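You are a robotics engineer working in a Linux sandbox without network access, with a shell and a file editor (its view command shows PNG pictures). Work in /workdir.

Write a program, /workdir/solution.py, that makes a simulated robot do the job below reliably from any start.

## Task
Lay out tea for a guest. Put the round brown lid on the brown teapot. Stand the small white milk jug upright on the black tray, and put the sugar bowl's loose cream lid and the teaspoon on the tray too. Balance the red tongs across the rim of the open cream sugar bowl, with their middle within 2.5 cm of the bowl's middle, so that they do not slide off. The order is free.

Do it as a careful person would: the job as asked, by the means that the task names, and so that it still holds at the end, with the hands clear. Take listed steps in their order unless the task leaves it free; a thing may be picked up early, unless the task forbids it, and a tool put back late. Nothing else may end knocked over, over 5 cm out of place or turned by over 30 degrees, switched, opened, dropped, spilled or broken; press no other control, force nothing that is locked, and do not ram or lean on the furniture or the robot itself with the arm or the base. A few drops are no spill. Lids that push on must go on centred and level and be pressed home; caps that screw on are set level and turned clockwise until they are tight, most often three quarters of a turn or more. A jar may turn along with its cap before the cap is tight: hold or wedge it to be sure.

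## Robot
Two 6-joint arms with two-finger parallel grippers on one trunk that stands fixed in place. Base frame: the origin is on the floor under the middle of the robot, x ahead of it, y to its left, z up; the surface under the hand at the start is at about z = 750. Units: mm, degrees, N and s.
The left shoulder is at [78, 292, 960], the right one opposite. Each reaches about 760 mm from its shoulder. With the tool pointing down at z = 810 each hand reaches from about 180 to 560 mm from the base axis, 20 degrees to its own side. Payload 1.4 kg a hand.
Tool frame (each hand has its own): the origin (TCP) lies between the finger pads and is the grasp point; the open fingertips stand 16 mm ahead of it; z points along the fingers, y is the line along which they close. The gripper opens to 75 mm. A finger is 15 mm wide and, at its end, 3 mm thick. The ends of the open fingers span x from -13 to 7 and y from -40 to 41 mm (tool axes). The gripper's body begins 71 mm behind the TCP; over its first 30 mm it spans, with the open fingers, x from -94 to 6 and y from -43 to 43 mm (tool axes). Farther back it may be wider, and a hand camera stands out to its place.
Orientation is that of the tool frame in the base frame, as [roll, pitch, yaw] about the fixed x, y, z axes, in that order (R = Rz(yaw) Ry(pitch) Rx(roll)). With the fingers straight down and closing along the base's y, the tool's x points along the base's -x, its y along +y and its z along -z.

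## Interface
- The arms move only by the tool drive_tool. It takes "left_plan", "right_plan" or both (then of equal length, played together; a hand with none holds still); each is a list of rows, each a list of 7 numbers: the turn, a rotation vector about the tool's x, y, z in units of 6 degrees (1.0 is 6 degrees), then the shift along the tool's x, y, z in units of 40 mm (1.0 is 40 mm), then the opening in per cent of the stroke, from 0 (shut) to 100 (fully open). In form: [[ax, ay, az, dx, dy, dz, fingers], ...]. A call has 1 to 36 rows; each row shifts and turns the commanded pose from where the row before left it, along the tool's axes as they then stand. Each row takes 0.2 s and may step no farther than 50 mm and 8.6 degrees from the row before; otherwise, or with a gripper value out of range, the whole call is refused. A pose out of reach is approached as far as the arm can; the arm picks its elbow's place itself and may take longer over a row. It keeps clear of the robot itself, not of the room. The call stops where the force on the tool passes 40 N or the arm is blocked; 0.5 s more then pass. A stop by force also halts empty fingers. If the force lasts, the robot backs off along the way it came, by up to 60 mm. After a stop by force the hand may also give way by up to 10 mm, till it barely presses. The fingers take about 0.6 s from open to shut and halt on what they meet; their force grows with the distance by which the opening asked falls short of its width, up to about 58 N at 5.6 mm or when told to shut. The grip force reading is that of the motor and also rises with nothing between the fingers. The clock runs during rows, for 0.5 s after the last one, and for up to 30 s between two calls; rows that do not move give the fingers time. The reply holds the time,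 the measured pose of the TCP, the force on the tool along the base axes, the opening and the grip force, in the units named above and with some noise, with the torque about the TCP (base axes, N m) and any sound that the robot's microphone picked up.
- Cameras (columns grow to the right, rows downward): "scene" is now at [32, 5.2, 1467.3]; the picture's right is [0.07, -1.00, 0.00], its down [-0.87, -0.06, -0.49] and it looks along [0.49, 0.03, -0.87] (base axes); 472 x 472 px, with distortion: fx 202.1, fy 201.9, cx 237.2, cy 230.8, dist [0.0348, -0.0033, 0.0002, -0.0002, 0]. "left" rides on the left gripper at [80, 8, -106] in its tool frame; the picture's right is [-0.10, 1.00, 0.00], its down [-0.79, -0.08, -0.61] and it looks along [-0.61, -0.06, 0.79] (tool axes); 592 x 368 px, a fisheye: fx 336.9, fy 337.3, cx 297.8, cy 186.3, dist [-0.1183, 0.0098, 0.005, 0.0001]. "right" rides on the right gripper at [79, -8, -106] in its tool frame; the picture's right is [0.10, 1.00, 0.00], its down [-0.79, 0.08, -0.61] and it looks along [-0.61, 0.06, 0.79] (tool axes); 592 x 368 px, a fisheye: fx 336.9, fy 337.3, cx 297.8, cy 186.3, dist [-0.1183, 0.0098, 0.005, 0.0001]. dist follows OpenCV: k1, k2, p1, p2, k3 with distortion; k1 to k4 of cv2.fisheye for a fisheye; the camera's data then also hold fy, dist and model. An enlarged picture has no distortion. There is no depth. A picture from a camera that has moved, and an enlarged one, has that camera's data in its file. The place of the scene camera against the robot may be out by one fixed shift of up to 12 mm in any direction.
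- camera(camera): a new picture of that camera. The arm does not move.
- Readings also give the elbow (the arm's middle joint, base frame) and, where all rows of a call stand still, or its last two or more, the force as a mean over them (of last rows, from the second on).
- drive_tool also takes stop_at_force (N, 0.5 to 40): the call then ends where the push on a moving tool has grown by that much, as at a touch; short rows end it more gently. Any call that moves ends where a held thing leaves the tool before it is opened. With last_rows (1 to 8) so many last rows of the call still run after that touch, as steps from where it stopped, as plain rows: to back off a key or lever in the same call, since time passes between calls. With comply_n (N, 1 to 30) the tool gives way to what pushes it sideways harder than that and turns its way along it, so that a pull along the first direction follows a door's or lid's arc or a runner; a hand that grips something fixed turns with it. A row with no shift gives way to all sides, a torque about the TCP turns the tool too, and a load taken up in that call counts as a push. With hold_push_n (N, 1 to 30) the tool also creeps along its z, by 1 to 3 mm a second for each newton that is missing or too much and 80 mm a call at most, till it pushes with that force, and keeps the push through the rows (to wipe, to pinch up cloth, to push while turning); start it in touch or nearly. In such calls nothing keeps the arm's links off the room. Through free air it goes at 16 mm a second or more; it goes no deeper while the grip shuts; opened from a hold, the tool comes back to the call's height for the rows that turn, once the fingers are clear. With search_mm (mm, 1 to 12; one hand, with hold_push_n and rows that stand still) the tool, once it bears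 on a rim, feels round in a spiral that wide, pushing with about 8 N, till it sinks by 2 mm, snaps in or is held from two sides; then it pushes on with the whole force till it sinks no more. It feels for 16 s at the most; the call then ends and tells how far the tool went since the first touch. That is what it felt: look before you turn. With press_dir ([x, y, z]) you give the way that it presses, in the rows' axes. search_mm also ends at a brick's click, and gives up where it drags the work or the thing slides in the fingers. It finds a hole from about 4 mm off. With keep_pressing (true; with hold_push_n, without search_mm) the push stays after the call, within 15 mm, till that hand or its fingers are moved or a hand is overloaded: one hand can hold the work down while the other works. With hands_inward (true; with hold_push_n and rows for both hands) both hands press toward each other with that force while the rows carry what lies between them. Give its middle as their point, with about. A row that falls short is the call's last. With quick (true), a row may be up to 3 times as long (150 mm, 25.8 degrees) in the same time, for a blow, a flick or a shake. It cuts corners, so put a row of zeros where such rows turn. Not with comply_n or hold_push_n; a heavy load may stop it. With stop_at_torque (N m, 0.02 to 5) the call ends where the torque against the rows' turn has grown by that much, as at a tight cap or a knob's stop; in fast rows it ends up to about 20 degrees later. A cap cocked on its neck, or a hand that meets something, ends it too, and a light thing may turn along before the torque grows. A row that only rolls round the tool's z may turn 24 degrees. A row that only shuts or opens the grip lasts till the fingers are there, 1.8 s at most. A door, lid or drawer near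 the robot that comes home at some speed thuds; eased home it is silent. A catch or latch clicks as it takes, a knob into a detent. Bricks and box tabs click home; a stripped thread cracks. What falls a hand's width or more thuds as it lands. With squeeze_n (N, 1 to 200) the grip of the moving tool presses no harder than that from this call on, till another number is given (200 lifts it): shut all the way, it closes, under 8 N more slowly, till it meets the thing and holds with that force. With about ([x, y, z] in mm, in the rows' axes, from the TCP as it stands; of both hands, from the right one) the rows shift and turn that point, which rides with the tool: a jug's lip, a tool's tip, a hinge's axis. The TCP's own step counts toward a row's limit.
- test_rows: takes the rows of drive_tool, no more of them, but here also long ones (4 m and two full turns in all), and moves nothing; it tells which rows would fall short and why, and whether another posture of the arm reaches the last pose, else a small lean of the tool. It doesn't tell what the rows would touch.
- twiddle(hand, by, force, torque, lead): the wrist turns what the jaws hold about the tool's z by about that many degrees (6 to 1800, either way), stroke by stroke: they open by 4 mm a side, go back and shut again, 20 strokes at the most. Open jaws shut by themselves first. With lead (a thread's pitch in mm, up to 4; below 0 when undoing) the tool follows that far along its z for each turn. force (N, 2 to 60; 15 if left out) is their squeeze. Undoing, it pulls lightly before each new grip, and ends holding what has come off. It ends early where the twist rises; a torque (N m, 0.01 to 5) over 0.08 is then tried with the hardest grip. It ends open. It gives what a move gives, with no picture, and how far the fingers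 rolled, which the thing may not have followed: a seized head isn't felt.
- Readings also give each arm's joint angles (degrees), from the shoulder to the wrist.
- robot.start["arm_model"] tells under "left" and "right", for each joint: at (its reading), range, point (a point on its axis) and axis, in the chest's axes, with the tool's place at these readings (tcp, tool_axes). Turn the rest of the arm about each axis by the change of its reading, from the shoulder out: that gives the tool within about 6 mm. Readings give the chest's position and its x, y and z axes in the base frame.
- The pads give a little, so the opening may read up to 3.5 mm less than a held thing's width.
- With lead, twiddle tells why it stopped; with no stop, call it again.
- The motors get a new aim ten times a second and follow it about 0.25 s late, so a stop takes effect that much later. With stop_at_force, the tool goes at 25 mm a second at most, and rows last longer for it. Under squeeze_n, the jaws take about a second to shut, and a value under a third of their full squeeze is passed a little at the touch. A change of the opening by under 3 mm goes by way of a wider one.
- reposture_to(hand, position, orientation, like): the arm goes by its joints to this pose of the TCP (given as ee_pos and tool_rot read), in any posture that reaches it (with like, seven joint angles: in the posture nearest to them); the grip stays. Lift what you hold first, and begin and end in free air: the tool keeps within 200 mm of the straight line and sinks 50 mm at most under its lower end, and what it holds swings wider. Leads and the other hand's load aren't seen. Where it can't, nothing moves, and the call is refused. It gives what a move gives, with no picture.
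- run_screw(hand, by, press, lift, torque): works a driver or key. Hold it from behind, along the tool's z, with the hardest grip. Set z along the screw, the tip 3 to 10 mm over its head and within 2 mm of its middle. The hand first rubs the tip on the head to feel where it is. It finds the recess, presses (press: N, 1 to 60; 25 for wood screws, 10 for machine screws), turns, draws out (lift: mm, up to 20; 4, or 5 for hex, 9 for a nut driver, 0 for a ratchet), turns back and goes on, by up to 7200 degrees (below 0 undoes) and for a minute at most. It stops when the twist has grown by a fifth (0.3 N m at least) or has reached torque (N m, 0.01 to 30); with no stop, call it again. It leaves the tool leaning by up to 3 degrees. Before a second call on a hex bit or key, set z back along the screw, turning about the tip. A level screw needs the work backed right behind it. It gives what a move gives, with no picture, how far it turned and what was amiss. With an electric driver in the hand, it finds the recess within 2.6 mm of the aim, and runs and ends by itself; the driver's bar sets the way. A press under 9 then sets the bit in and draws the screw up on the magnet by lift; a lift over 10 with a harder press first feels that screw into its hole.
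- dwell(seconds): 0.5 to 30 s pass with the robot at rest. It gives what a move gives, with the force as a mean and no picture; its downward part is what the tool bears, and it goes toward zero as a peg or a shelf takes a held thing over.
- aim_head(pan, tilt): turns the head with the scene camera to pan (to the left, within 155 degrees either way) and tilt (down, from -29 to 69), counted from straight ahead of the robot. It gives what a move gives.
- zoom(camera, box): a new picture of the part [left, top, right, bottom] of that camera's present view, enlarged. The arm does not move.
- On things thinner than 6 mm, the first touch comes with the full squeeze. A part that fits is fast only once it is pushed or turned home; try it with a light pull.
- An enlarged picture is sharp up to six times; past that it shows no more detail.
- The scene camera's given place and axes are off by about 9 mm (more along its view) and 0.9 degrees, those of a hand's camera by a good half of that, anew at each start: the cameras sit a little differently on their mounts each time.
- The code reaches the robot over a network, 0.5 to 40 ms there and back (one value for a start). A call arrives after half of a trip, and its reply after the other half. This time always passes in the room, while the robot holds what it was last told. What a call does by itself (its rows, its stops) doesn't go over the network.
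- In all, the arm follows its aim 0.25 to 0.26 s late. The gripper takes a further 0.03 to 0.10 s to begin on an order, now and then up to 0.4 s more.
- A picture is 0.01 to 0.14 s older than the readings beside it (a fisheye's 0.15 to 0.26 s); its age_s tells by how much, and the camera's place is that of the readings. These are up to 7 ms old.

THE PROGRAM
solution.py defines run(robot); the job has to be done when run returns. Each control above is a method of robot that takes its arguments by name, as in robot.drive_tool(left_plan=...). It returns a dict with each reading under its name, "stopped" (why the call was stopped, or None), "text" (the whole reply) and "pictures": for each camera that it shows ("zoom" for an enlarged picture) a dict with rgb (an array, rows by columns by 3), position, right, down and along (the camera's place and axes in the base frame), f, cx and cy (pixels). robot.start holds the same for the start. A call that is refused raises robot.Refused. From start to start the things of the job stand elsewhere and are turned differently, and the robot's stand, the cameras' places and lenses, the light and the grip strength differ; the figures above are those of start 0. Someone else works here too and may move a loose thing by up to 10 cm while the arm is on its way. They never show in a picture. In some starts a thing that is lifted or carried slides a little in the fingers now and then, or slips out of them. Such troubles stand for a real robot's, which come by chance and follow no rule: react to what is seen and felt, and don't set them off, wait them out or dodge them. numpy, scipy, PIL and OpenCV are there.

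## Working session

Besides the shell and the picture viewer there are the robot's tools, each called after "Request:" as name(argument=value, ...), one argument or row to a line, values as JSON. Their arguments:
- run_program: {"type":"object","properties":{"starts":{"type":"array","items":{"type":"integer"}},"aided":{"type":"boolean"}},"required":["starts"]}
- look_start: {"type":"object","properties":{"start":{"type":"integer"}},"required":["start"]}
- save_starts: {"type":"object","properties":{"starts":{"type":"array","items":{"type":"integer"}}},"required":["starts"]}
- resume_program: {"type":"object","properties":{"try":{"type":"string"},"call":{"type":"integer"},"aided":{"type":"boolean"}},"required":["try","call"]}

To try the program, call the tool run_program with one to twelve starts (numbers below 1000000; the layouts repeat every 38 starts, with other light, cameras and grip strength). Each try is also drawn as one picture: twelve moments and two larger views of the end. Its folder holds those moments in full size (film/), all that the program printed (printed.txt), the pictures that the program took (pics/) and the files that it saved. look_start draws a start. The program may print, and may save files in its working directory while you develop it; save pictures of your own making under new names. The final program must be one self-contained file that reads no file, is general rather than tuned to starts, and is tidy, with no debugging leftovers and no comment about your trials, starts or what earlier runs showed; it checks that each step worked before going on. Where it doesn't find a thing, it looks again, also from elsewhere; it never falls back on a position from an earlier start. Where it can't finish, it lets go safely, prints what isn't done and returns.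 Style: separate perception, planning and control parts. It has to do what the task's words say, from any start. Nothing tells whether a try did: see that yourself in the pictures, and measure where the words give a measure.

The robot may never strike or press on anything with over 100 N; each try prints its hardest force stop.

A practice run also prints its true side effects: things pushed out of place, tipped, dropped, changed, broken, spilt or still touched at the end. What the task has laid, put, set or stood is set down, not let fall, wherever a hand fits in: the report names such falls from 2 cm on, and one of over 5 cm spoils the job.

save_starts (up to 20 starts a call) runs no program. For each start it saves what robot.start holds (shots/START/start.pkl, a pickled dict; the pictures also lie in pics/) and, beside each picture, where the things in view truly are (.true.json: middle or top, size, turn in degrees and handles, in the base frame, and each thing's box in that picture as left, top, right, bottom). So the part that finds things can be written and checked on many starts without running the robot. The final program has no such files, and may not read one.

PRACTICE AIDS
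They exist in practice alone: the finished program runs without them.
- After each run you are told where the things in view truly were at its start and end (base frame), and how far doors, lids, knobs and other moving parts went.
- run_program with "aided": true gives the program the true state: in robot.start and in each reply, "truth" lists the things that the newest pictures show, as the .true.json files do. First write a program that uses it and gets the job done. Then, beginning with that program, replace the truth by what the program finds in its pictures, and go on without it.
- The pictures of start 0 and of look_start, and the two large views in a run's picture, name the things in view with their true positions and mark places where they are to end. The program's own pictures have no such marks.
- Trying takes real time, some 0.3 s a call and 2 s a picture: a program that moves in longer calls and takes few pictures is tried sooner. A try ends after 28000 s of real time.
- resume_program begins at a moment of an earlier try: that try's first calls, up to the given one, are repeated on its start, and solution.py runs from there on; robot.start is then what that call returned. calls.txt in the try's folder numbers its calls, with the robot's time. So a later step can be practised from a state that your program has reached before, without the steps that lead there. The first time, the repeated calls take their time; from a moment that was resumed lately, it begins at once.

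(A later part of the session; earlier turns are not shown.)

View /workdir/runs/043_start406/film.png

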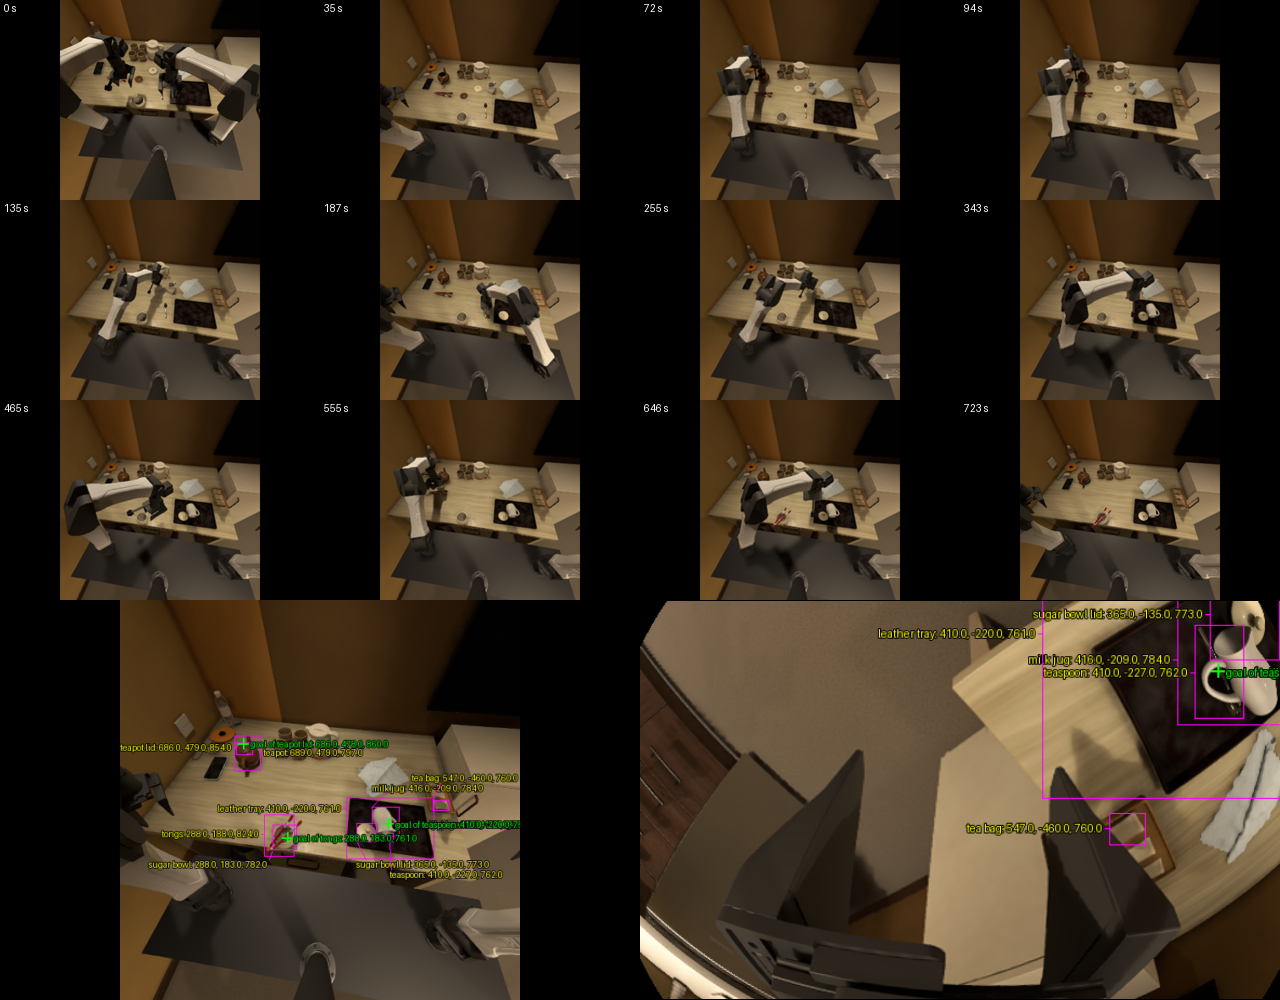

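```bash
cd /workdir; awk '/MOVE sugar bowl lid/{f=1} f' runs/043_start451/dbg.txt | cut -c1-200 | head -90
```

```text
243 226.3 MOVE sugar bowl lid left 8.73 True 45.0 [689.7  112.04 787.07] [ 362.79 -168.42  755.  ]
244 238.4     nudge [ -1.42   0.27 -65.09] [ 1.8  -0.38 11.16] 15.0 [-12.2, 3.8, -0.2]
245 239.3     nudge [  4.28   0.17 -29.29] [-2.91 -0.47 -9.64] 15.0 [10.7, -3.8, 0.0]
246 240.3     nudge [  0.78   0.27 -17.49] [-2.4  -0.69 -6.44] 13.99 [14.0, -3.6, -0.9]
247 241.0     nudge [ 3.08 -1.03  3.71] [ -5.25   0.43 -13.65] -2.97 [11.8, -4.0, -0.5]
250 242.7   locate sugar bowl lid 0.69 [1.55 0.26 2.54] [ 0.01 -0.  ]
250 242.7   tipped 0.7 [0.78 0.52 2.7 ] [ 0.03 -0.01]
250 242.7     nudge [  3.82   0.01 -20.68] [ -6.51   0.35 -14.71] 10.0 [3.9, -1.7, -1.3]
251 244.0     nudge [ -3.38   1.81 -25.88] [-1.98 -1.46  0.49] 10.0 [-4.2, 1.2, -0.1]
252 244.7     nudge [ -3.08   1.01 -20.78] [ 0.09 -1.93  5.39] 10.0 [5.3, -1.5, 1.9]
253 245.4     nudge [ 4.12 -1.19  2.52] [-4.96 -0.44 -7.91] -2.01 [-0.6, 0.1, 0.3]
254 246.1 SETBACK the left hand could not get there
254 246.1     nudge [-0.13  0.04 24.05] [ 1.56 -2.4  13.57] -7.0 [-9.5, 3.1, 1.7]
255 246.8     nudge [ 1.67 -0.66 23.95] [-0.15 -1.73  6.67] -7.0 [-11.0, 2.2, 0.2]
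256 247.6     nudge [ 0.67 -0.66 18.95] [-0.32 -1.27  4.67] -7.0 [2.3, -0.4, 1.8]
257 248.3     nudge [ 2.37 -1.16 20.15] [-2.49 -0.31 -3.53] -7.0 [-3.3, 2.1, -0.9]
258 249.0     nudge [-1.33 -0.16  4.75] [-0.45 -0.49  4.87] -3.8 [6.2, -2.4, 0.2]
259 249.7     nudge [0.07 0.44 7.85] [-0.92 -0.98 -2.03] -6.28 [4.4, -1.1, -0.1]
271 256.0   tongs 0.94
271 256.0   spoon 0.99
271 256.0 survey 8 41 {'tray': [403.3, -266.7, 750.0, 92.6], 'sugar bowl': [463.0, 136.1, 750.0, 0.0], 'milk jug': [413.3, -338.2, 755.0, -18.0], 'sugar bowl lid': [693.9, 109.7, 752.5, 0.0], 'teapot'
271 256.0 MOVE tongs left 2.41 True 10.0 [534.97 283.29 773.85] [460.55 132.8  809.  ]
272 268.3     nudge [  2.1   -4.09 -71.  ] [-1.88  4.08  2.82] 15.0 [-11.3, 0.2, -2.6]
273 269.2     nudge [ -2.     0.01 -61.9 ] [0.75 2.84 8.72] 15.0 [1.2, 0.7, 1.8]
274 270.2     nudge [ -0.1    1.21 -45.1 ] [0.25 1.64 6.92] 15.0 [2.6, 0.6, 2.1]
275 271.1     nudge [  1.1    0.21 -31.8 ] [-0.88  1.79  8.62] 15.0 [0.7, -0.1, 1.4]
276 272.0     nudge [  0.1    0.51 -16.3 ] [-0.64  1.34  8.12] 13.04 [2.9, 0.1, 2.0]
279 273.7   on side 0.25
279 273.7   locate tongs 0.66 [-2.44  1.33  0.  ] 1.07
279 273.7     nudge [ -2.34   1.11 -27.17] [-0.71  1.79  6.96] 10.0 [-1.0, 0.4, 0.7]
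280 274.7     nudge [ -2.24   0.71 -17.57] [0.83 1.41 7.36] 10.0 [5.9, -0.6, 0.2]
281 275.4     nudge [-0.94  1.61 -7.97] [1.09 0.01 7.76] 6.38 [-0.4, 0.2, 1.7]
284 277.2   locate tongs 0.68 [-0.22 -2.    0.  ] 0.29
284 277.2     nudge [ -0.07  -1.34 -22.23] [ 0.65 -0.21  8.34] 5.0 [0.8, -0.3, 1.8]
285 277.9     nudge [  1.13  -1.74 -13.23] [-0.5   1.12  4.34] 5.0 [1.7, 0.1, -0.2]
286 278.6     nudge [  0.43   0.06 -10.53] [-0.59  0.54  6.64] 5.0 [-4.1, 0.0, 2.3]
287 279.4     nudge [-0.37 -0.24 -5.03] [-0.1   0.79  6.14] 4.02 [-7.3, -0.6, 1.0]
288 280.1     nudge [-1.87  0.16 -2.63] [1.66 0.56 7.76] 2.1 [1.8, 0.0, 1.6]
289 280.8 pad at [-0.35  0.14  9.28] 750.0
290 283.7 gap 12.9
292 284.7     nudge [-0.03  0.   24.07] [1.07 0.44 4.76] -7.0 [3.0, 0.9, 2.2]
293 285.6     nudge [ 1.37 -1.6  23.77] [-0.31  2.04 -1.94] -7.0 [-5.7, -1.2, -0.4]
294 286.4     nudge [ 7.77 -0.8  22.37] [-7.67  2.36 -7.54] -7.0 [-3.5, 0.5, -1.6]
295 287.1     nudge [ 2.17  0.2  16.47] [-7.51  1.92 -8.64] -7.0 [-5.8, 0.3, -2.4]
296 287.8     nudge [ 0.67 -0.2  13.37] [ -7.53   2.18 -12.54] -7.0 [-0.4, -0.4, -2.8]
297 288.5     nudge [ 2.57 -0.3   8.87] [ -9.9    2.41 -15.04] -7.0 [-4.0, -0.2, -3.8]
301 290.9   held [0. 0. 0.] 0.02
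301 290.9 carry 1.44 [460.55 132.8  809.  ] 62.04
304 298.0   held [ 2.  1. -5.] 0.05
304 298.0   locate sugar bowl 0.8 [-0.75 -1.09  4.23] [-0. -0.]
304 298.0     nudge [  4.76  -5.18 -32.3 ] [-3.82  3.35 -9.6 ] 4.0 [2.8, -1.4, -2.2]
305 299.3     nudge [  2.96   0.02 -29.3 ] [-5.35  1.78 -8.6 ] 4.0 [7.8, -3.4, -1.3]
306 300.1     nudge [ -0.04   1.22 -26.8 ] [-4.42  0.57 -7.1 ] 4.0 [9.0, -2.8, -0.9]
307 300.8     nudge [  0.36   0.72 -21.5 ] [-4.79  0.22 -8.4 ] 4.0 [2.8, -2.1, -1.4]
308 301.5     nudge [  0.76   0.62 -16.8 ] [-5.45 -0.19 -9.1 ] 4.0 [-2.2, 2.3, -1.2]
309 302.2     nudge [ -0.54   0.12 -16.7 ] [-4.68 -0.12 -5.2 ] 4.0 [1.6, -0.6, -1.3]
310 302.9     nudge [ -1.74   0.02 -14.8 ] [-3.1 -0.1 -3.1] 4.0 [2.7, -1.4, -1.8]
311 303.6     nudge [ -2.34  -0.18 -13.2 ] [-2.5  0.1 -0.7] 4.0 [0.2, -1.0, 0.2]
312 304.4     nudge [-1.44 -0.38 -9.9 ] [-3.4  0.3 -0. ] 4.0 [1.7, -0.8, 0.2]
313 305.1     nudge [-0.34 -0.08 -6.2 ] [-3.49  0.27  0.3 ] 4.0 [2.6, -2.1, -0.4]
314 305.8     nudge [ 0.26 -0.98 -4.4 ] [-3.85  1.23  2.5 ] 4.0 [1.9, -1.0, -0.8]
315 306.5     nudge [-1.24  0.92 -1.  ] [-2.53  0.02  3.1 ] 4.0 [0.5, -1.1, -0.6]
316 307.2     nudge [-1.24  0.72 -0.5 ] [-1.66 -0.42  6.6 ] 4.0 [-0.8, -0.5, 1.8]
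317 307.9   touch 0.01
319 310.6     nudge [-0.04  0.02 24.07] [-1.8  3.   0.4] -7.0 [1.7, -1.3, -0.1]
320 311.3     nudge [ 1.16 -0.28 23.17] [-2.97  3.29 -5.7 ] -7.0 [-0.7, 1.6, -2.0]
321 312.0     nudge [ 1.46 -0.48 18.37] [-4.08  3.68 -7.9 ] -7.0 [-1.3, 0.6, -2.6]
322 312.7     nudge [ 0.36  0.02 11.47] [-4.    3.52 -8.  ] -7.0 [2.2, -1.0, -1.7]
323 313.4     nudge [-0.54  0.32  4.07] [-3.35  3.21 -7.6 ] -3.26 [5.7, -2.2, -1.5]
335 318.8   tongs 0.91
335 318.8   spoon 1.0
335 318.8 survey 8 41 {'tray': [403.3, -266.7, 750.0, 92.6], 'sugar bowl': [459.9, 135.0, 754.2, 0.0], 'milk jug': [414.5, -338.8, 755.0, -21.0], 'sugar bowl lid': [694.0, 109.6, 752.5, 0.0], 'teapot'
335 318.8 MOVE sugar bowl lid left 11.96 True 45.0 [688.29 113.78 789.61] [ 362.79 -168.42  755.  ]
336 331.5     nudge [ -0.54   1.21 -59.93] [ 0.77 -1.26  8.51] 15.0 [9.7, -1.8, 1.1]
337 332.4     nudge [  1.06  -0.29 -45.23] [-0.45 -0.6   8.81] 15.0 [0.8, -0.2, 1.6]
338 333.3     nudge [ -0.54  -0.09 -32.23] [ 0.41 -0.59 10.81] 15.0 [-1.3, -0.2, 1.7]
339 334.2     nudge [ -0.54   0.31 -16.33] [ 0.79 -0.93  9.91] 13.06 [0.1, -0.1, 1.7]
342 335.9   locate sugar bowl lid 0.72 [ 2.45  1.81 -1.84] [ 0. -0.]
342 335.9     nudge [ 26.91 -16.32 -30.14] [-0.14 -0.94 10.27] 0.0 [-0.2, -0.5, 1.7]
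343 337.0     nudge [  9.81  -8.82 -23.24] [-1.87  2.98  3.37] 0.0 [-14.6, 4.3, -0.7]
344 337.7     nudge [ -1.99  -0.12 -31.04] [ 3.06  0.46 11.17] 10.0 [-12.5, 3.9, 1.2]
345 338.4     nudge [ 3.71 -1.42 -7.74] [-1.25  1.84 -2.13] 6.19 [7.6, -1.5, 0.6]
346 339.1     nudge [ -0.99  -0.82 -12.64] [0.85 2.23 8.96] 10.0 [-11.4, 2.4, 0.8]
349 340.8   locate sugar bowl lid 0.83 [ 3.66 -4.2   0.87] [ 0.01 -0.  ]
349 340.8     nudge [  5.42  -4.1  -13.83] [-1.26  1.81  1.06] 0.0 [3.5, -0.6, 0.2]
350 341.6     nudge [ -0.08  -1.5  -20.73] [0.45 2.08 7.96] 5.0 [-13.8, 3.3, 1.3]
351 342.4     nudge [  0.22   0.4  -15.93] [0.2  1.23 8.16] 5.0 [-13.8, 4.6, 1.8]
352 343.1     nudge [ -1.88   0.5  -13.43] [ 2.15  0.85 10.66] 5.0 [-12.6, 3.1, 0.9]
353 343.8     nudge [ 3.82 -1.2   4.87] [-2.24  2.2  -2.64] -3.89 [5.7, -1.0, 0.9]
354 344.5 SETBACK the left hand could not get there
```

```bash
cd /workdir; ls runs | cut -c1-3 | uniq -c | tr '\n' ' '; echo; grep -c "" /dev/null; for f in runs/*/printed.txt; do if grep -q "not hold the milk\|milk jug slip\|milk jug has" $f; then echo "== $f"; cat $f; fi; done; echo; for n in "teapot lid" "sugar bowl lid" "milk jug" teaspoon tongs; do echo $n $(grep -l "not hold the $n" runs/0[2-9]*/printed.txt | wc -l); done; ls -d runs/0[2-9]* | wc -l; grep -l "Not done" runs/0[2-9]*/printed.txt
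```

```text
      6 016       1 017       8 018       1 019      10 020      12 021       6 022      12 023      12 024      12 026       2 027       4 031       4 032      12 033      12 034      12 035      12 036       8 037      12 038       1 039       1 040      10 041       6 042      12 043 
0
== runs/023_start78/printed.txt
Moving the milk jug: the fingers do not hold the milk jug.
Tea is laid out.
== runs/026_start121/printed.txt
Moving the milk jug: the fingers do not hold the milk jug.
Tea is laid out.
== runs/037_start0/printed.txt
Moving the teapot lid: the fingers do not hold the teapot lid.
Moving the sugar bowl lid: the fingers do not hold the sugar bowl lid.
Moving the milk jug: the fingers do not hold the milk jug.
Tea is laid out.
== runs/037_start12/printed.txt
Moving the sugar bowl lid: the fingers do not hold the sugar bowl lid.
Moving the milk jug: the fingers do not hold the milk jug.
Moving the teapot lid: the fingers do not hold the teapot lid.
Moving the teapot lid: the fingers do not hold the teapot lid.
The teapot lid did not stay in place.
Moving the teapot lid: it does not sink into the opening.
Tea is laid out.
== runs/037_start15/printed.txt
Moving the teapot lid: the teapot is not where it was.
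Moving the sugar bowl lid: the fingers do not hold the sugar bowl lid.
Moving the milk jug: the fingers do not hold the milk jug.
Moving the milk jug: the hand camera does not find the milk jug.
Not done: the milk jug is not on the tray.
== runs/037_start21/printed.txt
Moving the sugar bowl lid: the fingers do not hold the sugar bowl lid.
Moving the teaspoon: the fingers do not hold the teaspoon.
Moving the milk jug: the fingers do not hold the milk jug.
Tea is laid out.
== runs/037_start3/printed.txt
Moving the teapot lid: the fingers do not hold the teapot lid.
Moving the milk jug: the fingers do not hold the milk jug.
Tea is laid out.
== runs/037_start6/printed.txt
Moving the teapot lid: the teapot is not where it was.
Moving the teaspoon: the fingers do not hold the teaspoon.
Moving the milk jug: the fingers do not hold the milk jug.
Moving the tongs: they have slid in the fingers.
Moving the tongs: the fingers do not hold the tongs.
The tongs did not stay in place.
Moving the tongs: the hand camera does not find the tongs.
Tea is laid out.
== runs/037_start9/printed.txt
Moving the teapot lid: the fingers do not hold the teapot lid.
Moving the teapot lid: the fingers do not hold the teapot lid.
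Moving the sugar bowl lid: the fingers do not hold the sugar bowl lid.
Moving the teaspoon: the fingers do not hold the teaspoon.
Moving the milk jug: the fingers do not hold the milk jug.
Tea is laid out.
== runs/038_start189/printed.txt
Moving the sugar bowl lid: the hand camera does not find the sugar bowl lid.
Moving the milk jug: the fingers do not hold the milk jug.
Tea is laid out.
== runs/041_start240/printed.txt
Moving the sugar bowl lid: the hand camera does not find the sugar bowl lid.
Moving the milk jug: the fingers do not hold the milk jug.
Moving the milk jug: the hand camera does not find the milk jug.
Not done: the milk jug is not on the tray.
== runs/043_start406/printed.txt
Moving the milk jug: the fingers do not hold the milk jug.
Moving the milk jug: the hand camera does not find the milk jug.
Moving the tongs: the hand camera does not find the tongs.
Not done: the milk jug is not on the tray.

teapot lid 15
sugar bowl lid 9
milk jug 12
teaspoon 7
tongs 1
172
runs/020_start13/printed.txt
runs/020_start3/printed.txt
runs/021_start14/printed.txt
runs/024_start86/printed.txt
runs/026_start130/printed.txt
runs/033_start141/printed.txt
runs/037_start15/printed.txt
runs/039_start6/printed.txt
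runs/040_start6/printed.txt
runs/041_start240/printed.txt
runs/042_start135/printed.txt
runs/042_start169/printed.txt
runs/042_start231/printed.txt
runs/042_start240/printed.txt
runs/042_start254/printed.txt
runs/042_start337/printed.txt
runs/043_start406/printed.txt
```

```bash
cd /workdir; grep -n "stop" runs/043_start451/dbg.txt; awk '$1>=354' runs/043_start451/dbg.txt | cut -c1-160 | head -60; cat parts/a_models.py parts/a_kin.py
```

```text
264:355 345.7       stop: stopped in row 3 (left hand): the force on the tool passed its limit at 40 N (the readings are from after the stop); the commanded pose is now the measured one
354 344.5 SETBACK the left hand could not get there
355 345.7       stop: stopped in row 3 (left hand): the force on the tool passed its limit at 40 N (the readings are from after the stop); the commanded pose is
366 352.3   tongs 0.91
366 352.3   spoon 0.98
366 352.3 survey 8 40 {'tray': [403.3, -266.7, 750.0, 92.6], 'sugar bowl': [459.9, 135.1, 754.2, 0.0], 'milk jug': [414.4, -338.6, 755.0, -21.0], 'sugar bowl li
366 352.3 MOVE sugar bowl lid left 15.89 True 50.0 [688.71 114.39 788.  ] [ 362.79 -168.42  755.  ]
367 364.6     nudge [ -0.41  -2.36 -69.55] [ 0.63  2.31 10.3 ] 15.0 [-13.2, 2.5, -0.6]
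368 365.6     nudge [ -1.41   1.04 -58.35] [ 1.91  0.56 14.1 ] 15.0 [-1.1, 0.5, 0.8]
369 366.7     nudge [ -0.81  -0.46 -43.15] [ 2.3   1.33 13.9 ] 15.0 [-3.5, -0.2, 0.7]
370 367.6     nudge [ -1.91   0.24 -29.95] [ 3.96  0.95 15.7 ] 15.0 [1.8, -0.4, 2.5]
371 368.5     nudge [  0.89   0.34 -13.85] [ 2.5   0.68 14.6 ] 11.08 [-2.9, 1.0, 1.7]
374 370.2   locate sugar bowl lid 0.76 [ 1.11 -0.13 -1.19] [ 0. -0.]
374 370.2     nudge [ 24.99 -18.67 -27.43] [ 2.67  1.04 13.38] 0.0 [-0.4, 0.3, 0.9]
375 371.2     nudge [  7.79  -7.27 -25.53] [ 2.38  2.71 11.48] 0.0 [-0.3, 0.6, 1.3]
376 371.9     nudge [  2.39  -1.37 -25.83] [ 2.32  1.9  11.78] 10.0 [-12.4, 3.5, -0.4]
377 372.7     nudge [  1.69  -1.97 -13.53] [1.35 3.45 9.48] 10.0 [-6.0, 2.6, 1.4]
378 373.4     nudge [ -1.91   1.03 -10.13] [ 3.77  1.83 16.08] 8.1 [0.7, 1.0, 2.6]
381 375.1   locate sugar bowl lid 0.76 [ 0.38 -2.19  0.04] [ 0. -0.]
381 375.1     nudge [  1.89  -1.41 -18.61] [ 1.7   1.31 12.68] 5.0 [-3.8, 1.8, 0.3]
382 375.9     nudge [  3.19  -0.71 -10.51] [-0.92  1.59  9.58] 5.0 [-3.0, 1.2, 1.4]
383 376.7     nudge [-1.51  0.19 -9.01] [ 1.54  1.19 13.08] 5.0 [5.4, -1.5, 0.5]
384 377.4     nudge [-2.71  0.49 -8.51] [ 3.8   0.76 17.58] 5.0 [-3.8, 1.0, 2.4]
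385 378.2 pad at [ 1.34  0.15 10.92] 750.43
386 380.1 gap 18.9
386 380.1     nudge [-0.07  0.02 24.06] [ 2.89  0.61 15.28] -7.0 [-3.8, 0.8, 2.2]
387 380.8     nudge [-0.07  0.02 23.16] [2.94 0.6  9.18] -7.0 [-5.9, 1.6, -1.0]
388 381.5     nudge [ 0.03 -0.08 22.86] [2.89 0.69 2.48] -7.0 [2.8, -1.0, -1.8]
389 382.2     nudge [ 1.83 -0.28 22.46] [ 1.07  0.95 -4.12] -7.0 [5.8, -0.4, -3.2]
390 382.9     nudge [ 4.03 -1.48 21.46] [ -2.41   2.34 -10.12] -7.0 [2.4, -0.7, -2.7]
391 383.6     nudge [ 4.03 -0.78 16.66] [ -5.23   2.68 -12.32] -7.0 [15.2, -3.5, -4.1]
392 384.4     nudge [ 2.93 -1.28 13.86] [ -6.95   3.73 -16.52] -7.0 [1.8, -0.4, -2.2]
396 386.8   held 0.74 [ 0.03 -0.32 10.12] tilt [-0.23  1.99  0.34]
396 386.8 carry 11.94 [ 362.79 -168.42  755.  ] 45.04
399 394.8   held 0.84 [ 0.03 -0.32 10.12] tilt [0. 0. 0.]
399 394.8   tray 0 0
399 394.8   tray 9 8
399 394.8   tray 0 0
399 394.8   tray 3 3
399 394.8     nudge [  1.37  -2.49 -37.54] [-1.35  2.48 -7.35] 4.0 [1.4, -3.0, -1.4]
400 396.2     nudge [ -0.13  -0.19 -39.54] [-0.81  1.92 -1.35] 4.0 [2.0, -2.9, 0.3]
401 396.9     nudge [ -1.03   0.11 -39.44] [0.18 1.75 2.55] 4.0 [0.1, -1.1, 0.8]
402 397.6     nudge [ -1.43   1.91 -39.54] [ 1.31 -0.12  6.65] 4.0 [2.0, -2.1, 1.5]
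403 398.3     nudge [ -0.63   1.21 -33.54] [0.51 0.58 4.65] 4.0 [-0.3, -0.6, 2.5]
404 399.0     nudge [ -0.23   0.51 -30.14] [0.55 0.43 5.25] 4.0 [-1.3, 1.1, 0.9]
405 399.8     nudge [  0.47   0.61 -27.54] [ 0.02 -0.02  6.65] 4.0 [0.5, -1.2, 2.8]
406 400.5     nudge [  1.07  -0.89 -21.94] [-0.91  1.05  5.05] 4.0 [-0.5, 0.8, 2.2]
407 401.2     nudge [  1.57  -1.59 -15.24] [-2.16  2.37  2.35] 4.0 [-2.5, 3.1, 1.5]
408 401.9     nudge [ -1.53   1.01 -14.54] [-0.15  0.89  5.65] 4.0 [-1.5, 1.8, 2.3]
409 402.6     nudge [ -1.73   0.31 -11.84] [1.12 0.88 6.95] 4.0 [-0.6, 0.2, 0.4]
410 403.3     nudge [-1.43  0.11 -7.94] [2.03 0.87 7.05] 4.0 [0.7, -0.2, 0.9]
411 404.0     nudge [-1.23  1.91 -7.74] [ 2.84 -1.01 10.85] 4.0 [-2.4, 2.0, 0.5]
412 404.8     nudge [-1.43  1.91 -7.34] [ 3.9  -2.35 14.45] 4.0 [-0.3, -0.3, 3.5]
413 405.6   touch 6.75
415 408.4     nudge [-0.01  0.02 24.11] [-1.1  2.5 -0.2] -7.0 [-0.5, 0.2, -0.4]
416 409.2     nudge [ 0.99 -1.38 24.81] [-2.09  3.89 -7.9 ] -7.0 [-0.8, 0.0, -3.8]
417 410.0     nudge [ 1.39  0.92 17.91] [-3.18  2.56 -8.  ] -7.0 [0.3, 0.4, 0.3]
418 410.8     nudge [-0.21  1.92  8.81] [-2.55  0.92 -5.9 ] -7.0 [-0.3, -1.8, -4.3]
430 418.5   tongs 0.91
430 418.5   spoon 0.99
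430 418.5 survey 8 40 {'tray': [403.3, -266.7, 750.0, 92.6], 'sugar bowl': [459.9, 135.1, 754.2, 0.0], 'milk jug': [413.4, -338.1, 755.0, -18.0], 'sugar bowl li


# ======================================================================================
# Models of the things and of the gripper
# ======================================================================================

TEAPOT, POT_LID, JUG, BOWL_LID, BOWL, TONGS, SPOON, TRAY = (
    'teapot', 'teapot lid', 'milk jug', 'sugar bowl lid', 'sugar bowl', 'tongs', 'teaspoon', 'tray')
LIDS = (POT_LID, BOWL_LID)
TRAY_HALF = vec(161, 112)
TRAY_FLOOR, TRAY_RIM = DESK + 5, DESK + 22
TONGS_MIDDLE = vec(1, 4, 0)
# How high the teapot bears its lid, and the sugar bowl the tongs.
POT_LID_SEAT, TONGS_SEAT = 84.0, 59.0


@dataclass(frozen=True)
class Ring:
    """The outer (side 1) or inner (side -1) outline of a ring-shaped bead; `layer` is higher inside it."""
    radius: float
    tube: float
    height: float
    side: int = 1
    layer: str = 'light'


RIMS = {
    POT_LID: (Ring(33.9, 2.5, 7.8, 1, 'red'),),
    BOWL_LID: (Ring(36.8, 2.3, 7.9),),
    TEAPOT: (Ring(33.7, 1.4, 89.3, -1, 'dark'),),
    BOWL: (Ring(37.2, 1.7, 63.3, -1, 'dark'), Ring(37.0, 1.7, 63.3)),
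    JUG: (Ring(29.8, 1.4, 98.6, -1, 'dark'), Ring(29.3, 1.4, 98.6)),
}
# The lids' knobs, the teapot lid's skirt and the jug's foot.
BEADS = {
    POT_LID: (Ring(3.3, 6.0, 34.0), Ring(29.6, 1.0, 0.3)),
    BOWL_LID: (Ring(3.8, 5.7, 30.3),),
    JUG: (Ring(28.0, 3.0, 3.0),),
}
# Heights and radii of each round thing's flank.
FLANKS = {
    POT_LID: ((10.5, 13, 16, 18.5, 20), (34.6, 29.7, 23.4, 15, 7)),
    BOWL_LID: ((10, 12, 14, 16, 17), (38, 32, 24, 15, 7)),
    TEAPOT: ((5, 15, 27, 39, 51, 63, 73, 81, 85), (41.9, 48.3, 55.1, 58.3, 58.3, 55.4, 52, 47.3, 42.5)),
    BOWL: ((8, 18, 28, 38, 48, 59), (35, 41.2, 44.4, 43.9, 41.4, 39.3)),
    JUG: ((8, 20, 32, 44, 56, 68, 80, 94), (31.5, 35, 37.5, 36.8, 34.2, 31.3, 29.6, 30)),
}


def lies_flat(pose):
    return pose.R[2, 2] > 0.997


def rim_centre(name, pose):
    return pose.apply(RIMS[name][0].height * UP)


def lid_on(teapot):
    return standing(*teapot.apply(POT_LID_SEAT * UP))


def on_tray(tray, points, margin=0.0):
    return bool(np.all(np.abs(tray.local(points)[..., :2]) < TRAY_HALF - 4 - margin))


def support_of(name, z):
    """The thing that bears another whose foot is at height z; None for the desk or the tray."""
    return {POT_LID: TEAPOT, TONGS: BOWL}.get(name) if z > DESK + 30 else None


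# ---- Room taken up by the things ----

def post(radius, top):
    return (0, 0, 0, 0, radius, top)


# Each thing as upright solids: the ends (x, y) of a stroke, its radius and its top, in the thing's frame.
SHAPES = {
    TEAPOT: [post(59, 68), post(53, 81), post(47, 89), post(37, 94), (55, 0, 98, 0, 8, 89), (-55, 0, -101, 0, 11, 95)],
    POT_LID: [post(36.5, 12), post(26, 19), post(10, 40)],
    BOWL_LID: [post(39.5, 12), post(26, 16), post(10, 36)],
    JUG: [post(37.5, 55), post(33, 72), post(31, 100), (36, 0, 71, 0, 7, 89), (-28, 0, -33, 0, 7, 100)],
    BOWL: [post(44.5, 50), post(40, 65)],
    TONGS: [(-86, 0, 77, 22, 8, 30), (-86, 0, 77, -22, 8, 30)],
    SPOON: [(-66, 0, 25, 0, 5, 13), (38, 0, 56, 0, 14, 14)],
    TRAY: [(-158, y, 158, y, 3, 22) for y in (-109, 109)] + [(x, -109, x, 109, 3, 22) for x in (-158, 158)],
}
JUG_HANDLE_AND_SPOUT = slice(3, 5)
ROBOT_BASE = np.array([(65, -460, 65, 460, 100, 905)], float)
# All the room in which a loose thing might stand.
ANYWHERE = np.array([(400, 0, 400, 0, 900, DESK + 85)])


def solids_of(name, pose, parts=slice(None)):
    shape = np.array(SHAPES[name], float)[parts]
    ends = [pose.apply(np.c_[shape[:, i:i + 2], 0 * shape[:, 0]])[:, :2] for i in (0, 2)]
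    return np.c_[ends[0], ends[1], shape[:, 4], shape[:, 5] + pose.p[2]]


def obstacles(things, *left_out):
    solids = [solids_of(name, pose) for name, pose in things.items() if name not in left_out]
    return np.concatenate([ROBOT_BASE] + solids)


def beside_and_above(points, solids):
    """Level distance and height of points (..., n, 3) from each solid, as two (..., n, solids) arrays."""
    points, solids = points.astype(np.float32)[..., None], solids.astype(np.float32)
    x, y = points[..., 0, :] - solids[:, 0], points[..., 1, :] - solids[:, 1]
    dx, dy = solids[:, 2] - solids[:, 0], solids[:, 3] - solids[:, 1]
    share = np.clip((x * dx + y * dy) / (dx * dx + dy * dy + 1e-6), 0, 1)
    return np.sqrt((x - share * dx) ** 2 + (y - share * dy) ** 2) - solids[:, 4], points[..., 2, :] - solids[:, 5]


def clearance(points, solids):
    return np.maximum(*beside_and_above(points, solids)).min((-1, -2))


def underside(name):
    """Points round the lower outline of a thing, in its own frame."""
    points = []
    for x0, y0, x1, y1, radius, _ in SHAPES[name]:
        stroke = line((x0, y0, 0), (x1, y1, 0), 1 + int(np.hypot(x1 - x0, y1 - y0) / 18))
        points.append((stroke[:, None] + radius * ROUND[::6 if len(stroke) == 1 else 18]).reshape(-1, 3))
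    return np.concatenate(points)


# The spoon's lower outline from the end of its handle to the tip of its bowl.
SPOON_KEEL = np.r_[line((-68, 0, 0), (18, 0, 8), 29), line((21, 0, 7), (45, 0, 0), 9), line((48, 0, 0), (66, 0, 6), 7)]


def spoon_at_rest(pose, tray, balance):
    """How the spoon lies on desk, tray and the tray's rim, if its weight acts at x = `balance`."""
    inward = (TRAY_HALF - np.abs(tray.local(pose.apply(SPOON_KEEL))[:, :2])).min(1)
    lift = np.select([inward > 6, inward > 0], [TRAY_FLOOR, TRAY_RIM], DESK) - SPOON_KEEL[:, 2]
    x = SPOON_KEEL[:, 0]
    back, front = x < balance, x > balance
    slopes = (lift[front] - lift[back, None]) / (x[front] - x[back, None])
    heights = lift[back, None] + slopes * (balance - x[back, None])
    slope = slopes.flat[heights.argmax()]
    R = yawed(bearing(pose.R[:, 0])) @ turn([0, -np.degrees(np.arctan(slope)), 0])
    return Pose(vec(*pose.p[:2], heights.max() - slope * balance), R)


# ---- The gripper, in tool axes ----

FULL_GAP = 75.0
PAD = vec(0, 0, 10)
FINGER_APEXES = np.array([(5.7, -39.3, 16.0), (5.7, 39.3, 16.0)])
# Sections of a finger: z, least and greatest x, and thickness.
FINGER = vec((16, -6, 6.5, 3), (0, -21, 6.5, 7.5), (-20, -40, 6.5, 13), (-40, -68, 6.5, 19), (-62, -94, 7, 26))


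def finger_points(gap, sign):
    """Points along the edges of one finger, in tool axes."""
    z = np.r_[16:-63:-6.0]
    low, high, thick = (np.interp(-z, -FINGER[:, 0], FINGER[:, i]) for i in (1, 2, 3))
    return np.concatenate([np.c_[x, sign * (gap / 2 + y + 0 * z), z] for x in (low, high) for y in (0, thick)])


def hand_points(gap):
    """Points on the fingers, the gripper's body and its camera, in tool axes."""
    fingers = np.r_[finger_points(gap, -1)[::2], finger_points(gap, 1)[::2]]
    return np.r_[fingers, block(np.linspace(-94, 6, 5), np.linspace(-45, 45, 5), [-70]),
                 block([-94, -44, 6], [-45, 45], [-100]), block([-76, -12], [-32, 32], [-135, -170]),
                 block([70, 88, 106], [-22, 0, 22], [-92, -128]), block([25, 48], [-15, 15], [-104])]


# ---- The arms: joints are base, shoulder, elbow, wrist pitch, wrist side and roll ----

SHOULDERS = {'left': vec(60, 300, 960), 'right': vec(60, -300, 960)}
SHOULDER_OUT, UPPER_ARM, FOREARM, WRIST_LINK = 20.0, 264.0, vec(245, 60), 74.0
WRIST_TO_TCP = vec(44, 0, 166.3)


def joints_for(hand, p, R):
    """Joint angles for TCP places and axes (any number), and by how many mm the arm could stretch further."""
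    wrist = p - R @ WRIST_TO_TCP - SHOULDERS[hand]
    base = bearing(wrist)
    out, z = heading(base), R[..., 2]
    pitch = np.arctan2((z * out).sum(-1), -z[..., 2])
    side = np.arcsin(np.clip((z * heading(base + 90)).sum(-1), -1, 1))
    ahead = np.cos(pitch)[..., None] * out + np.sin(pitch)[..., None] * UP
    roll = np.arctan2(-(R[..., 1] * ahead).sum(-1), -(R[..., 0] * ahead).sum(-1))
    r, h = span(wrist) - SHOULDER_OUT - WRIST_LINK * np.sin(pitch), wrist[..., 2] + WRIST_LINK * np.cos(pitch)
    a, b, d = UPPER_ARM, np.hypot(*FOREARM), np.hypot(r, h)
    bend = np.arccos(np.clip((d * d - a * a - b * b) / (2 * a * b), -1, 1))
    shoulder = np.arctan2(r, h) - np.arctan2(b * np.sin(bend), a + b * np.cos(bend))
    elbow = bend + np.arctan2(FOREARM[1], FOREARM[0])
    angles = [np.radians(base), shoulder, elbow, np.pi - pitch - shoulder - elbow, side, roll]
    return np.degrees(np.stack(angles, -1)), a + b - d


def pose_at(hand, joints):
    """The TCP's pose at the given joint angles."""
    base, shoulder, elbow, wrist, side, roll = joints
    slants = np.radians(np.cumsum([90, shoulder - 90, elbow, -90, 90 + wrist]))
    lengths = vec(SHOULDER_OUT, UPPER_ARM, *FOREARM, WRIST_LINK)
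    R = pointing(base, 180 - shoulder - elbow - wrist) @ turn([-side, 0, 0]) @ turn([0, 0, -roll])
    return Pose(SHOULDERS[hand] + lengths @ np.sin(slants) * heading(base) + lengths @ np.cos(slants) * UP
                + R @ WRIST_TO_TCP, R)
```

```bash
cd /workdir; cat parts/d_stencil.py; sed -n 1,140p parts/c_rims.py; sed -n 185,231p parts/c_rims.py
```

```text
# ---- Other things are found by stencils: points that lie on them and points that lie beside them ----

def oval(x, along, across, z, count):
    return vec(x, 0, z) + heading(np.arange(count) * 360.0 / count) * [along, across, 0]


def both_sides(points):
    return np.r_[points, points * [1, -1, 1]]


def sides(weight, points):
    """An outline along a line of points and its mirror image."""
    return weight, both_sides(points), both_sides(unit(np.cross(UP, np.gradient(points, axis=0))))


def frame(half_x, half_y, z):
    side = np.r_[line((-half_x, half_y, z), (half_x, half_y, z), 24), line((half_x, 0, z), (half_x, half_y, z), 8),
                 line((-half_x, 0, z), (-half_x, half_y, z), 8)]
    return both_sides(side)


@dataclass(frozen=True, eq=False)
class Stencil:
    """Groups of (layer, weight, points) and outlines as (weight, points, normals), in the thing's frame."""
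    groups: tuple
    outlines: tuple = ()

    def terms(self, view, pose):
        """(layer, points, weights) for a thing at a pose; its score is the sum of their weighted means."""
        areas = [(layer, pose.apply(points), np.full((len(points), 1), weight))
                 for layer, weight, points in self.groups]
        edges = [('bold edges', pose.apply(points), weight * edge_weights(view, pose, points, normals))
                 for weight, points, normals in self.outlines]
        return areas + edges

    def score(self, view, pose, shifts, spins):
        """Scores of a pose for every shift (n, 3) and turn about the vertical (m,), as an (m, n) array."""
        return np.stack([sum(weighted_mean(view, view.layer(layer), points + shifts[:, None], weights)
                             for layer, points, weights in self.terms(view, pose.spun(spin))) for spin in spins])

    def refine(self, view, guess, reach, swing):
        """The best pose and its score within `reach` mm and `swing` degrees of a guess."""
        pose = guess
        for _ in range(3):
            steps = np.linspace(-reach, reach, 2 * int(np.clip(reach / 2, 3, 12)) + 1)
            spins = np.linspace(-swing, swing, 2 * int(np.clip(swing / 2.5, 2, 8)) + 1)
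            shifts = block(steps, steps, [0])
            scores = self.score(view, pose, shifts, spins)
            i, j = np.unravel_index(scores.argmax(), scores.shape)
            pose = pose.spun(spins[i]).shifted(shifts[j])
            reach, swing = steps[1] - steps[0], spins[1] - spins[0]
        return pose, scores.max()

    def search(self, plan, z, yaws, shrink=2, count=3):
        """The best few (pose, score) anywhere in a plan view, best first."""
        middle, half = vec(*plan.pose.p[:2], z), (250 if shrink > 2 else 120) // shrink
        size, images, maps = 2 * half + 1, {}, []
        for layer in {term[0] for term in self.terms(plan, standing(*middle))}:
            image = np.atleast_3d(plan.layer(layer)) * plan.valid[..., None]
            images[layer] = [blur(channel, 0.8 * shrink)[::shrink, ::shrink].copy() for channel in cv2.split(image)]
        for yaw in yaws:
            kernels = {layer: np.zeros((size, size, len(images[layer])), np.float32) for layer in images}
            for layer, points, weights in self.terms(plan, standing(*middle, yaw)):
                offsets = np.round((plan.project(points) - plan.project(middle)) / shrink).astype(int) + half
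                np.add.at(kernels[layer], (offsets[:, 1], offsets[:, 0]), weights / len(points))
            maps.append(sum(cv2.filter2D(image, -1, kernel, borderType=cv2.BORDER_CONSTANT)
                            for layer in images for image, kernel in zip(images[layer], cv2.split(kernels[layer]))))
        found = []
        for pixel in peaks(np.max(maps, 0), count, 14 // shrink + 5):
            yaw = yaws[np.argmax([m[int(pixel[1]), int(pixel[0])] for m in maps])]
            found.append(self.refine(plan, standing(*plan.at_height(pixel * shrink, z)[0], yaw), 14, 5))
        return sorted(found, key=lambda item: -item[1])


# The tongs' red hinge end and tips, and the ground round them and between their arms.
TONGS_RED = np.r_[both_sides(np.r_[line((-62, 7, 17), (18, 16, 17), 20), line((56, 21, 17), (78, 22, 17), 8)]),
                  line((-88, 0, 17), (-68, 0, 17), 6)]
TONGS_GROUND = np.r_[both_sides(np.r_[line((-62, 19, 17), (18, 28, 17), 10), line((30, 18, 17), (42, 19, 17), 4),
                                      line((92, 16, 17), (92, 28, 17), 3)]),
                     line((0, 0, 17), (80, 0, 17), 10), line((-102, -4, 17), (-102, 4, 17), 3)]
SPOON_HANDLE = np.r_[line((-66, 4.8, 3), (-40, 4, 5), 7), line((-36, 3.9, 5), (18, 2.2, 10), 12)]
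SPOON_BOWL = oval(46, 23, 14, 11, 28)[1:13]
STENCILS = {
    TONGS: Stencil((('scarlet', 1.0, TONGS_RED), ('scarlet', -0.5, TONGS_GROUND))),
    SPOON: Stencil((('glint', 0.2, oval(46, 5, 3, 5, 6)), ('scarlet', -1.5, oval(46, 12, 7, 5, 12))),
                   (sides(0.5, SPOON_HANDLE), sides(0.5, SPOON_BOWL), sides(-0.2, line((-96, 4, 2), (-78, 4, 2), 5)))),
    TRAY: Stencil((('black', 0.5, frame(*TRAY_HALF - 4, 14)), ('black', 0.5, frame(*TRAY_HALF - 14, 10)),
                   ('black', -0.4, frame(*TRAY_HALF + 5, 14)), ('black', -0.3, frame(*TRAY_HALF + 16, 10)))),
}

# Tongs that have fallen may stand on one arm; the other then shows as a broad band.
TONGS_BAND = np.concatenate([line((-55, y, 22), (18, y, 36), 10) for y in (-8, 0, 8)]
                            + [line((62, 0, 45), (78, 0, 48), 6)])
TONGS_BAND_GROUND = both_sides(np.r_[line((-55, 20, 22), (18, 20, 36), 10), line((34, 0, 39), (46, 0, 42), 3),
                                     line((92, 2, 51), (92, 10, 51), 2)])
TONGS_ON_SIDE = Stencil((('scarlet', 1.0, TONGS_BAND), ('scarlet', -0.5, TONGS_BAND_GROUND)))

# Handles and spouts tell which way the teapot and the jug are turned.
POT_HANDLE = vec((64, 0, 82), (78, 0, 83), (91, 0, 77), (99, 0, 64), (99, 0, 50), (90, 0, 37), (76, 0, 29))
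POT_SPOUT = line((-66, 0, 44), (-103, 0, 89), 7)
JUG_HANDLE = vec((38, 0, 84), (48, 0, 86), (58, 0, 83), (67, 0, 74), (71, 0, 62), (68, 0, 50), (58, 0, 39))
JUG_SPOUT = both_sides(line((-37.5, 1, 98.5), (-32, 8.5, 98.5), 5))
YAW_STENCILS = {
    TEAPOT: Stencil((('brown', 1.0, POT_HANDLE), ('brown', 1.0, POT_SPOUT),
                     ('brown', -0.4, both_sides(np.r_[POT_HANDLE[2:5], POT_SPOUT[3:]] + [0, 20, 0])))),
    JUG: Stencil((('china', 0.2, JUG_HANDLE), ('china', -0.15, both_sides(JUG_HANDLE + [0, 13, 0])),
                  ('light', 1.0, JUG_SPOUT), ('light', -1.0, line((-29, -5, 98.5), (-29, 5, 98.5), 5))),
                 (sides(0.6, line((-37, 2, 99), (-27, 14, 99), 7)),
                  sides(-0.6, line((-29.5, 1, 99), (-29, 6, 99), 3)))),
}


def find_yaw(plan, name, place):
    yaws = np.arange(0.0, 360.0, 3.0)
    return yaws[YAW_STENCILS[name].score(plan, standing(*place), np.zeros((1, 3)), yaws).argmax()]


# ---- Round things are found and measured by their outlines ----

def ring_contour(ring, eye):
    """Where sight lines from an eye graze a ring, and the normals there; all in the thing's frame."""
    around = ROUND if ring.radius > 10 else ROUND[::3]
    circle = ring.radius * around + ring.height * UP
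    sight = circle - eye
    normals = unit(np.abs(sight[:, 2:]) * around - np.sign(sight[:, 2:]) * (sight * around).sum(1, keepdims=True) * UP)
    return circle + ring.side * ring.tube * normals, normals


def flank_contour(flank, eye):
    profile = CubicSpline(*flank)
    z = np.linspace(flank[0][0], flank[0][-1], 26)
    radius, slope = profile(z), profile(z, 1)
    cosine = (radius - slope * (z - eye[2])) / span(eye)
    grazed = np.tile(np.abs(cosine) < 1, 2)
    angle = np.degrees(np.arccos(np.clip(cosine, -1, 1)))
    around = heading(bearing(eye) + np.r_[angle, -angle])[grazed]
    z, radius, slope = (np.tile(a, 2)[grazed, None] for a in (z, radius, slope))
    return radius * around + z * UP, unit(around - slope * UP)


def hidden_by(name, pose, eye, points, margin):
    """Which points a round thing's body, grown by `margin`, hides from an eye."""
    (heights, radii), rim = FLANKS[name], RIMS[name][0]
    if name in LIDS:
        heights, radii = (0, 6, 6.5, *heights, 40), (32, 32, rim.radius + rim.tube, *radii, 7)
    probes = pose.local(points + np.arange(2, 130, 1.5)[:, None, None] * unit(eye - points))
    outside = np.maximum(np.maximum(heights[0] - probes[..., 2], probes[..., 2] - heights[-1]),
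                         span(probes) - np.interp(probes[..., 2], heights, radii))
    return outside.min(0) < margin


def contours(view, name, pose, close, before=()):
    """A round thing's outlines as (layer, points, normals) in its own frame.

    From afar these are its rims. From close by they are all its outlines that neither the thing itself nor the
    (name, pose) pairs in `before` hide, and they may be lighter or darker than their background.
    """
    eye = pose.local(view.pose.p)
    if not close:
        return [(ring.layer, *ring_contour(ring, eye)) for ring in RIMS[name]]
    parts = [ring_contour(ring, eye) for ring in RIMS[name] + BEADS.get(name, ())] + [flank_contour(FLANKS[name], eye)]
    points, normals = map(np.concatenate, zip(*parts))
    hidden = hidden_by(name, pose, view.pose.p, pose.apply(points), -1.0)
    for other in before:
        hidden |= hidden_by(*other, view.pose.p, pose.apply(points), 1.5)
    return [('colour', points[~hidden], normals[~hidden])]


def drawn(view, pose, points, normals):
    """The pixels of contour points and their normals in the picture."""
    pixels = view.project(pose.apply(points))
    return pixels, unit(view.project(pose.apply(points + 0.1 * normals)) - pixels)


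def outline(view, ring, pose):
    return drawn(view, pose, *ring_contour(ring, pose.local(view.pose.p)))


def trace(view, layer, pixels, normals, reach):
    """The offsets along their normals of the steps in the picture near some pixels; NaN where there is none."""
    steps = np.arange(-reach - 1, reach + 1.01, 0.5)
    probes = pixels[:, None] + steps[None, :, None] * normals[:, None]
    along = normals[:, None, ::-1] * [1, -1]
    sideways = (-1.5, 0, 1.5) if layer == 'colour' else (0,)
    profile = np.mean([sample(view.layer(layer), probes + side * along) for side in sideways], 0)
    fall = profile[:, :-2] - profile[:, 2:]
    if layer == 'colour':
        fall = np.sqrt((fall**2).mean(-1) + 4 * fall.var(-1))
    best = np.argmax(fall * np.exp(-0.5 * (steps[1:-1] / reach) ** 2), 1)
    rows, inner = np.arange(len(fall)), np.clip(best, 1, fall.shape[1] - 2)
    before, peak, after = fall[rows, inner - 1], fall[rows, inner], fall[rows, inner + 1]
    fine = np.clip(0.5 * (before - after) / np.minimum(before - 2 * peak + after, -1e-6), -1, 1)
    good = view.shows(probes).all(1) & (best == inner) & (peak > 0.015)
    return np.where(good, steps[1:-1][inner] + 0.5 * fine, np.nan)


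@dataclass
class Sighting:
    """A round thing as measured in one view, and the share of its outlines that the picture bears out."""
    pose: Pose
    support: float


def fit_round(view, name, guess, rise=0.0, lean=0.0, close=False, before=()):
    """Fit a round thing's pose to its outlines; `rise` (mm) and `lean` (degrees) say how far those may differ."""
    pivot = RIMS[name][0].height * UP
    spread = vec(20.0, 20.0, max(rise, 0.01), max(lean, 0.01), max(lean, 0.01))

    def posed(x):
        x = x * spread
        R = guess.R @ turn([x[3], x[4], 0.0])
        return Pose(guess.apply(pivot + x[:3]) - R @ pivot, R)

    def gaps(x):
        return ((view.project(posed(x).apply(points)) - found) * across).sum(1)

    x = np.zeros(5)
    for reach in (5, 3, 2):
        traced = []
        for layer, points, normals in contours(view, name, posed(x), close, before):
            pixels, across = drawn(view, posed(x), points, normals)
            traced.append((points, across, pixels + trace(view, layer, pixels, across, reach)[:, None] * across))
        points, across, found = map(np.concatenate, zip(*traced))
        count, good = len(points), np.isfinite(found[:, 0])
        points, across, found = points[good], across[good], found[good]
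        for _ in range(4):
            miss = gaps(x)
            slope = np.stack([gaps(x + 0.01 * e) - miss for e in np.eye(5)], 1) / 0.01
            weight = 2 / (1 + (miss / (0.3 * reach)) ** 2)
            x -= np.linalg.solve(slope.T * weight @ slope + np.eye(5), slope.T @ (weight * miss) + x)
    return Sighting(posed(x), (np.abs(gaps(x)) < 0.9).sum() / count)


def edge_weights(view, pose, points, normals):
    """What an image of edge directions holds where its edges run along an outline."""
    x, y = drawn(view, pose, points, normals)[1].T
    return np.c_[x * x - y * y, 2 * x * y]


def weighted_mean(view, image, points, weights):
    """The mean of an image times weights over points (..., n, 3); it counts for less where few are in view."""
    pixels = view.project(points)
    shown = view.shows(pixels)
    values = (sample(image, pixels).reshape(*shown.shape, -1) * weights).sum(-1)
    return (values * shown).sum(-1) / np.maximum(shown.sum(-1), 0.6 * len(weights))


def agreement(view, name, pose, before=(), shifts=np.zeros((1, 3)), spread=0.5):
    """How well a close view's edges run along a round thing's outlines, up to 1, for each shift of the thing."""
    _, points, normals = contours(view, name, pose, True, before)[0]
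    return weighted_mean(view, blur(view.layer('edges'), spread), pose.apply(points) + shifts[:, None],
                         edge_weights(view, pose, points, normals))


def sight_close(view, name, guess, reach, rise=4.0, lean=0.5, before=()):


def peaks(image, count, apart):
    """The pixels of the highest values, at least `apart` pixels from each other."""
    image, found = image.copy(), []
    for _ in range(count):
        pixel = cv2.minMaxLoc(image)[3]
        found.append(vec(*pixel))
        cv2.circle(image, pixel, apart, -9.0, -1)
    return found


def disc_colour(view, pose, height, inner, outer):
    """Median light, red and blue over a ring-shaped patch of a thing."""
    points = pose.apply(np.linspace(inner, outer, 6)[:, None, None] * ROUND[::2] + height * UP)
    return vec(*[np.nanmedian(np.r_[view.values(name, points).ravel(), 0]) for name in ('light', 'red', 'blue')])


# Lowest and highest light, red and blue inside each rim.
RIM_COLOURS = {
    POT_LID: ((-1.25, 0.23, -1.0), (-0.3, 0.5, -0.45)),
    BOWL_LID: ((0.05, -0.15, 0.02), (0.8, 0.03, 0.25)),
    TEAPOT: ((-3.0, 0.1, -1.2), (-1.6, 0.9, -0.1)),
    BOWL: ((-1.1, -0.12, -0.2), (0.0, 0.08, 0.3)),
    JUG: ((-1.2, -0.12, 0.04), (-0.1, 0.04, 0.35)),
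}


def has_colour(view, name, pose, height):
    lowest, highest = RIM_COLOURS[name]
    colour = disc_colour(view, pose, height, 8, RIMS[name][0].radius - 7)
    return np.all(colour > lowest) and np.all(colour < highest)


def find_round(plan, name, others=()):
    """The likeliest pose of a round thing anywhere on the desk in a plan view, but not at one of `others`; or None."""
    height = RIMS[name][0].height
    votes = rim_votes(plan, name, standing(*plan.pose.p[:2]))
    best, best_score = None, 0.38
    for pixel in peaks(votes, 12, 20):
        pose = standing(*plan.at_height(pixel, DESK + height)[0, :2])
        if has_colour(plan, name, pose, height) and all(span(pose.p - other.p) > 45 for other in others):
            pose = fit_round(plan, name, pose).pose
            score = agreement(plan, name, pose, spread=1.0)[0]
            if score > best_score:
                best, best_score = standing(*pose.p[:2]), score
    return best
```

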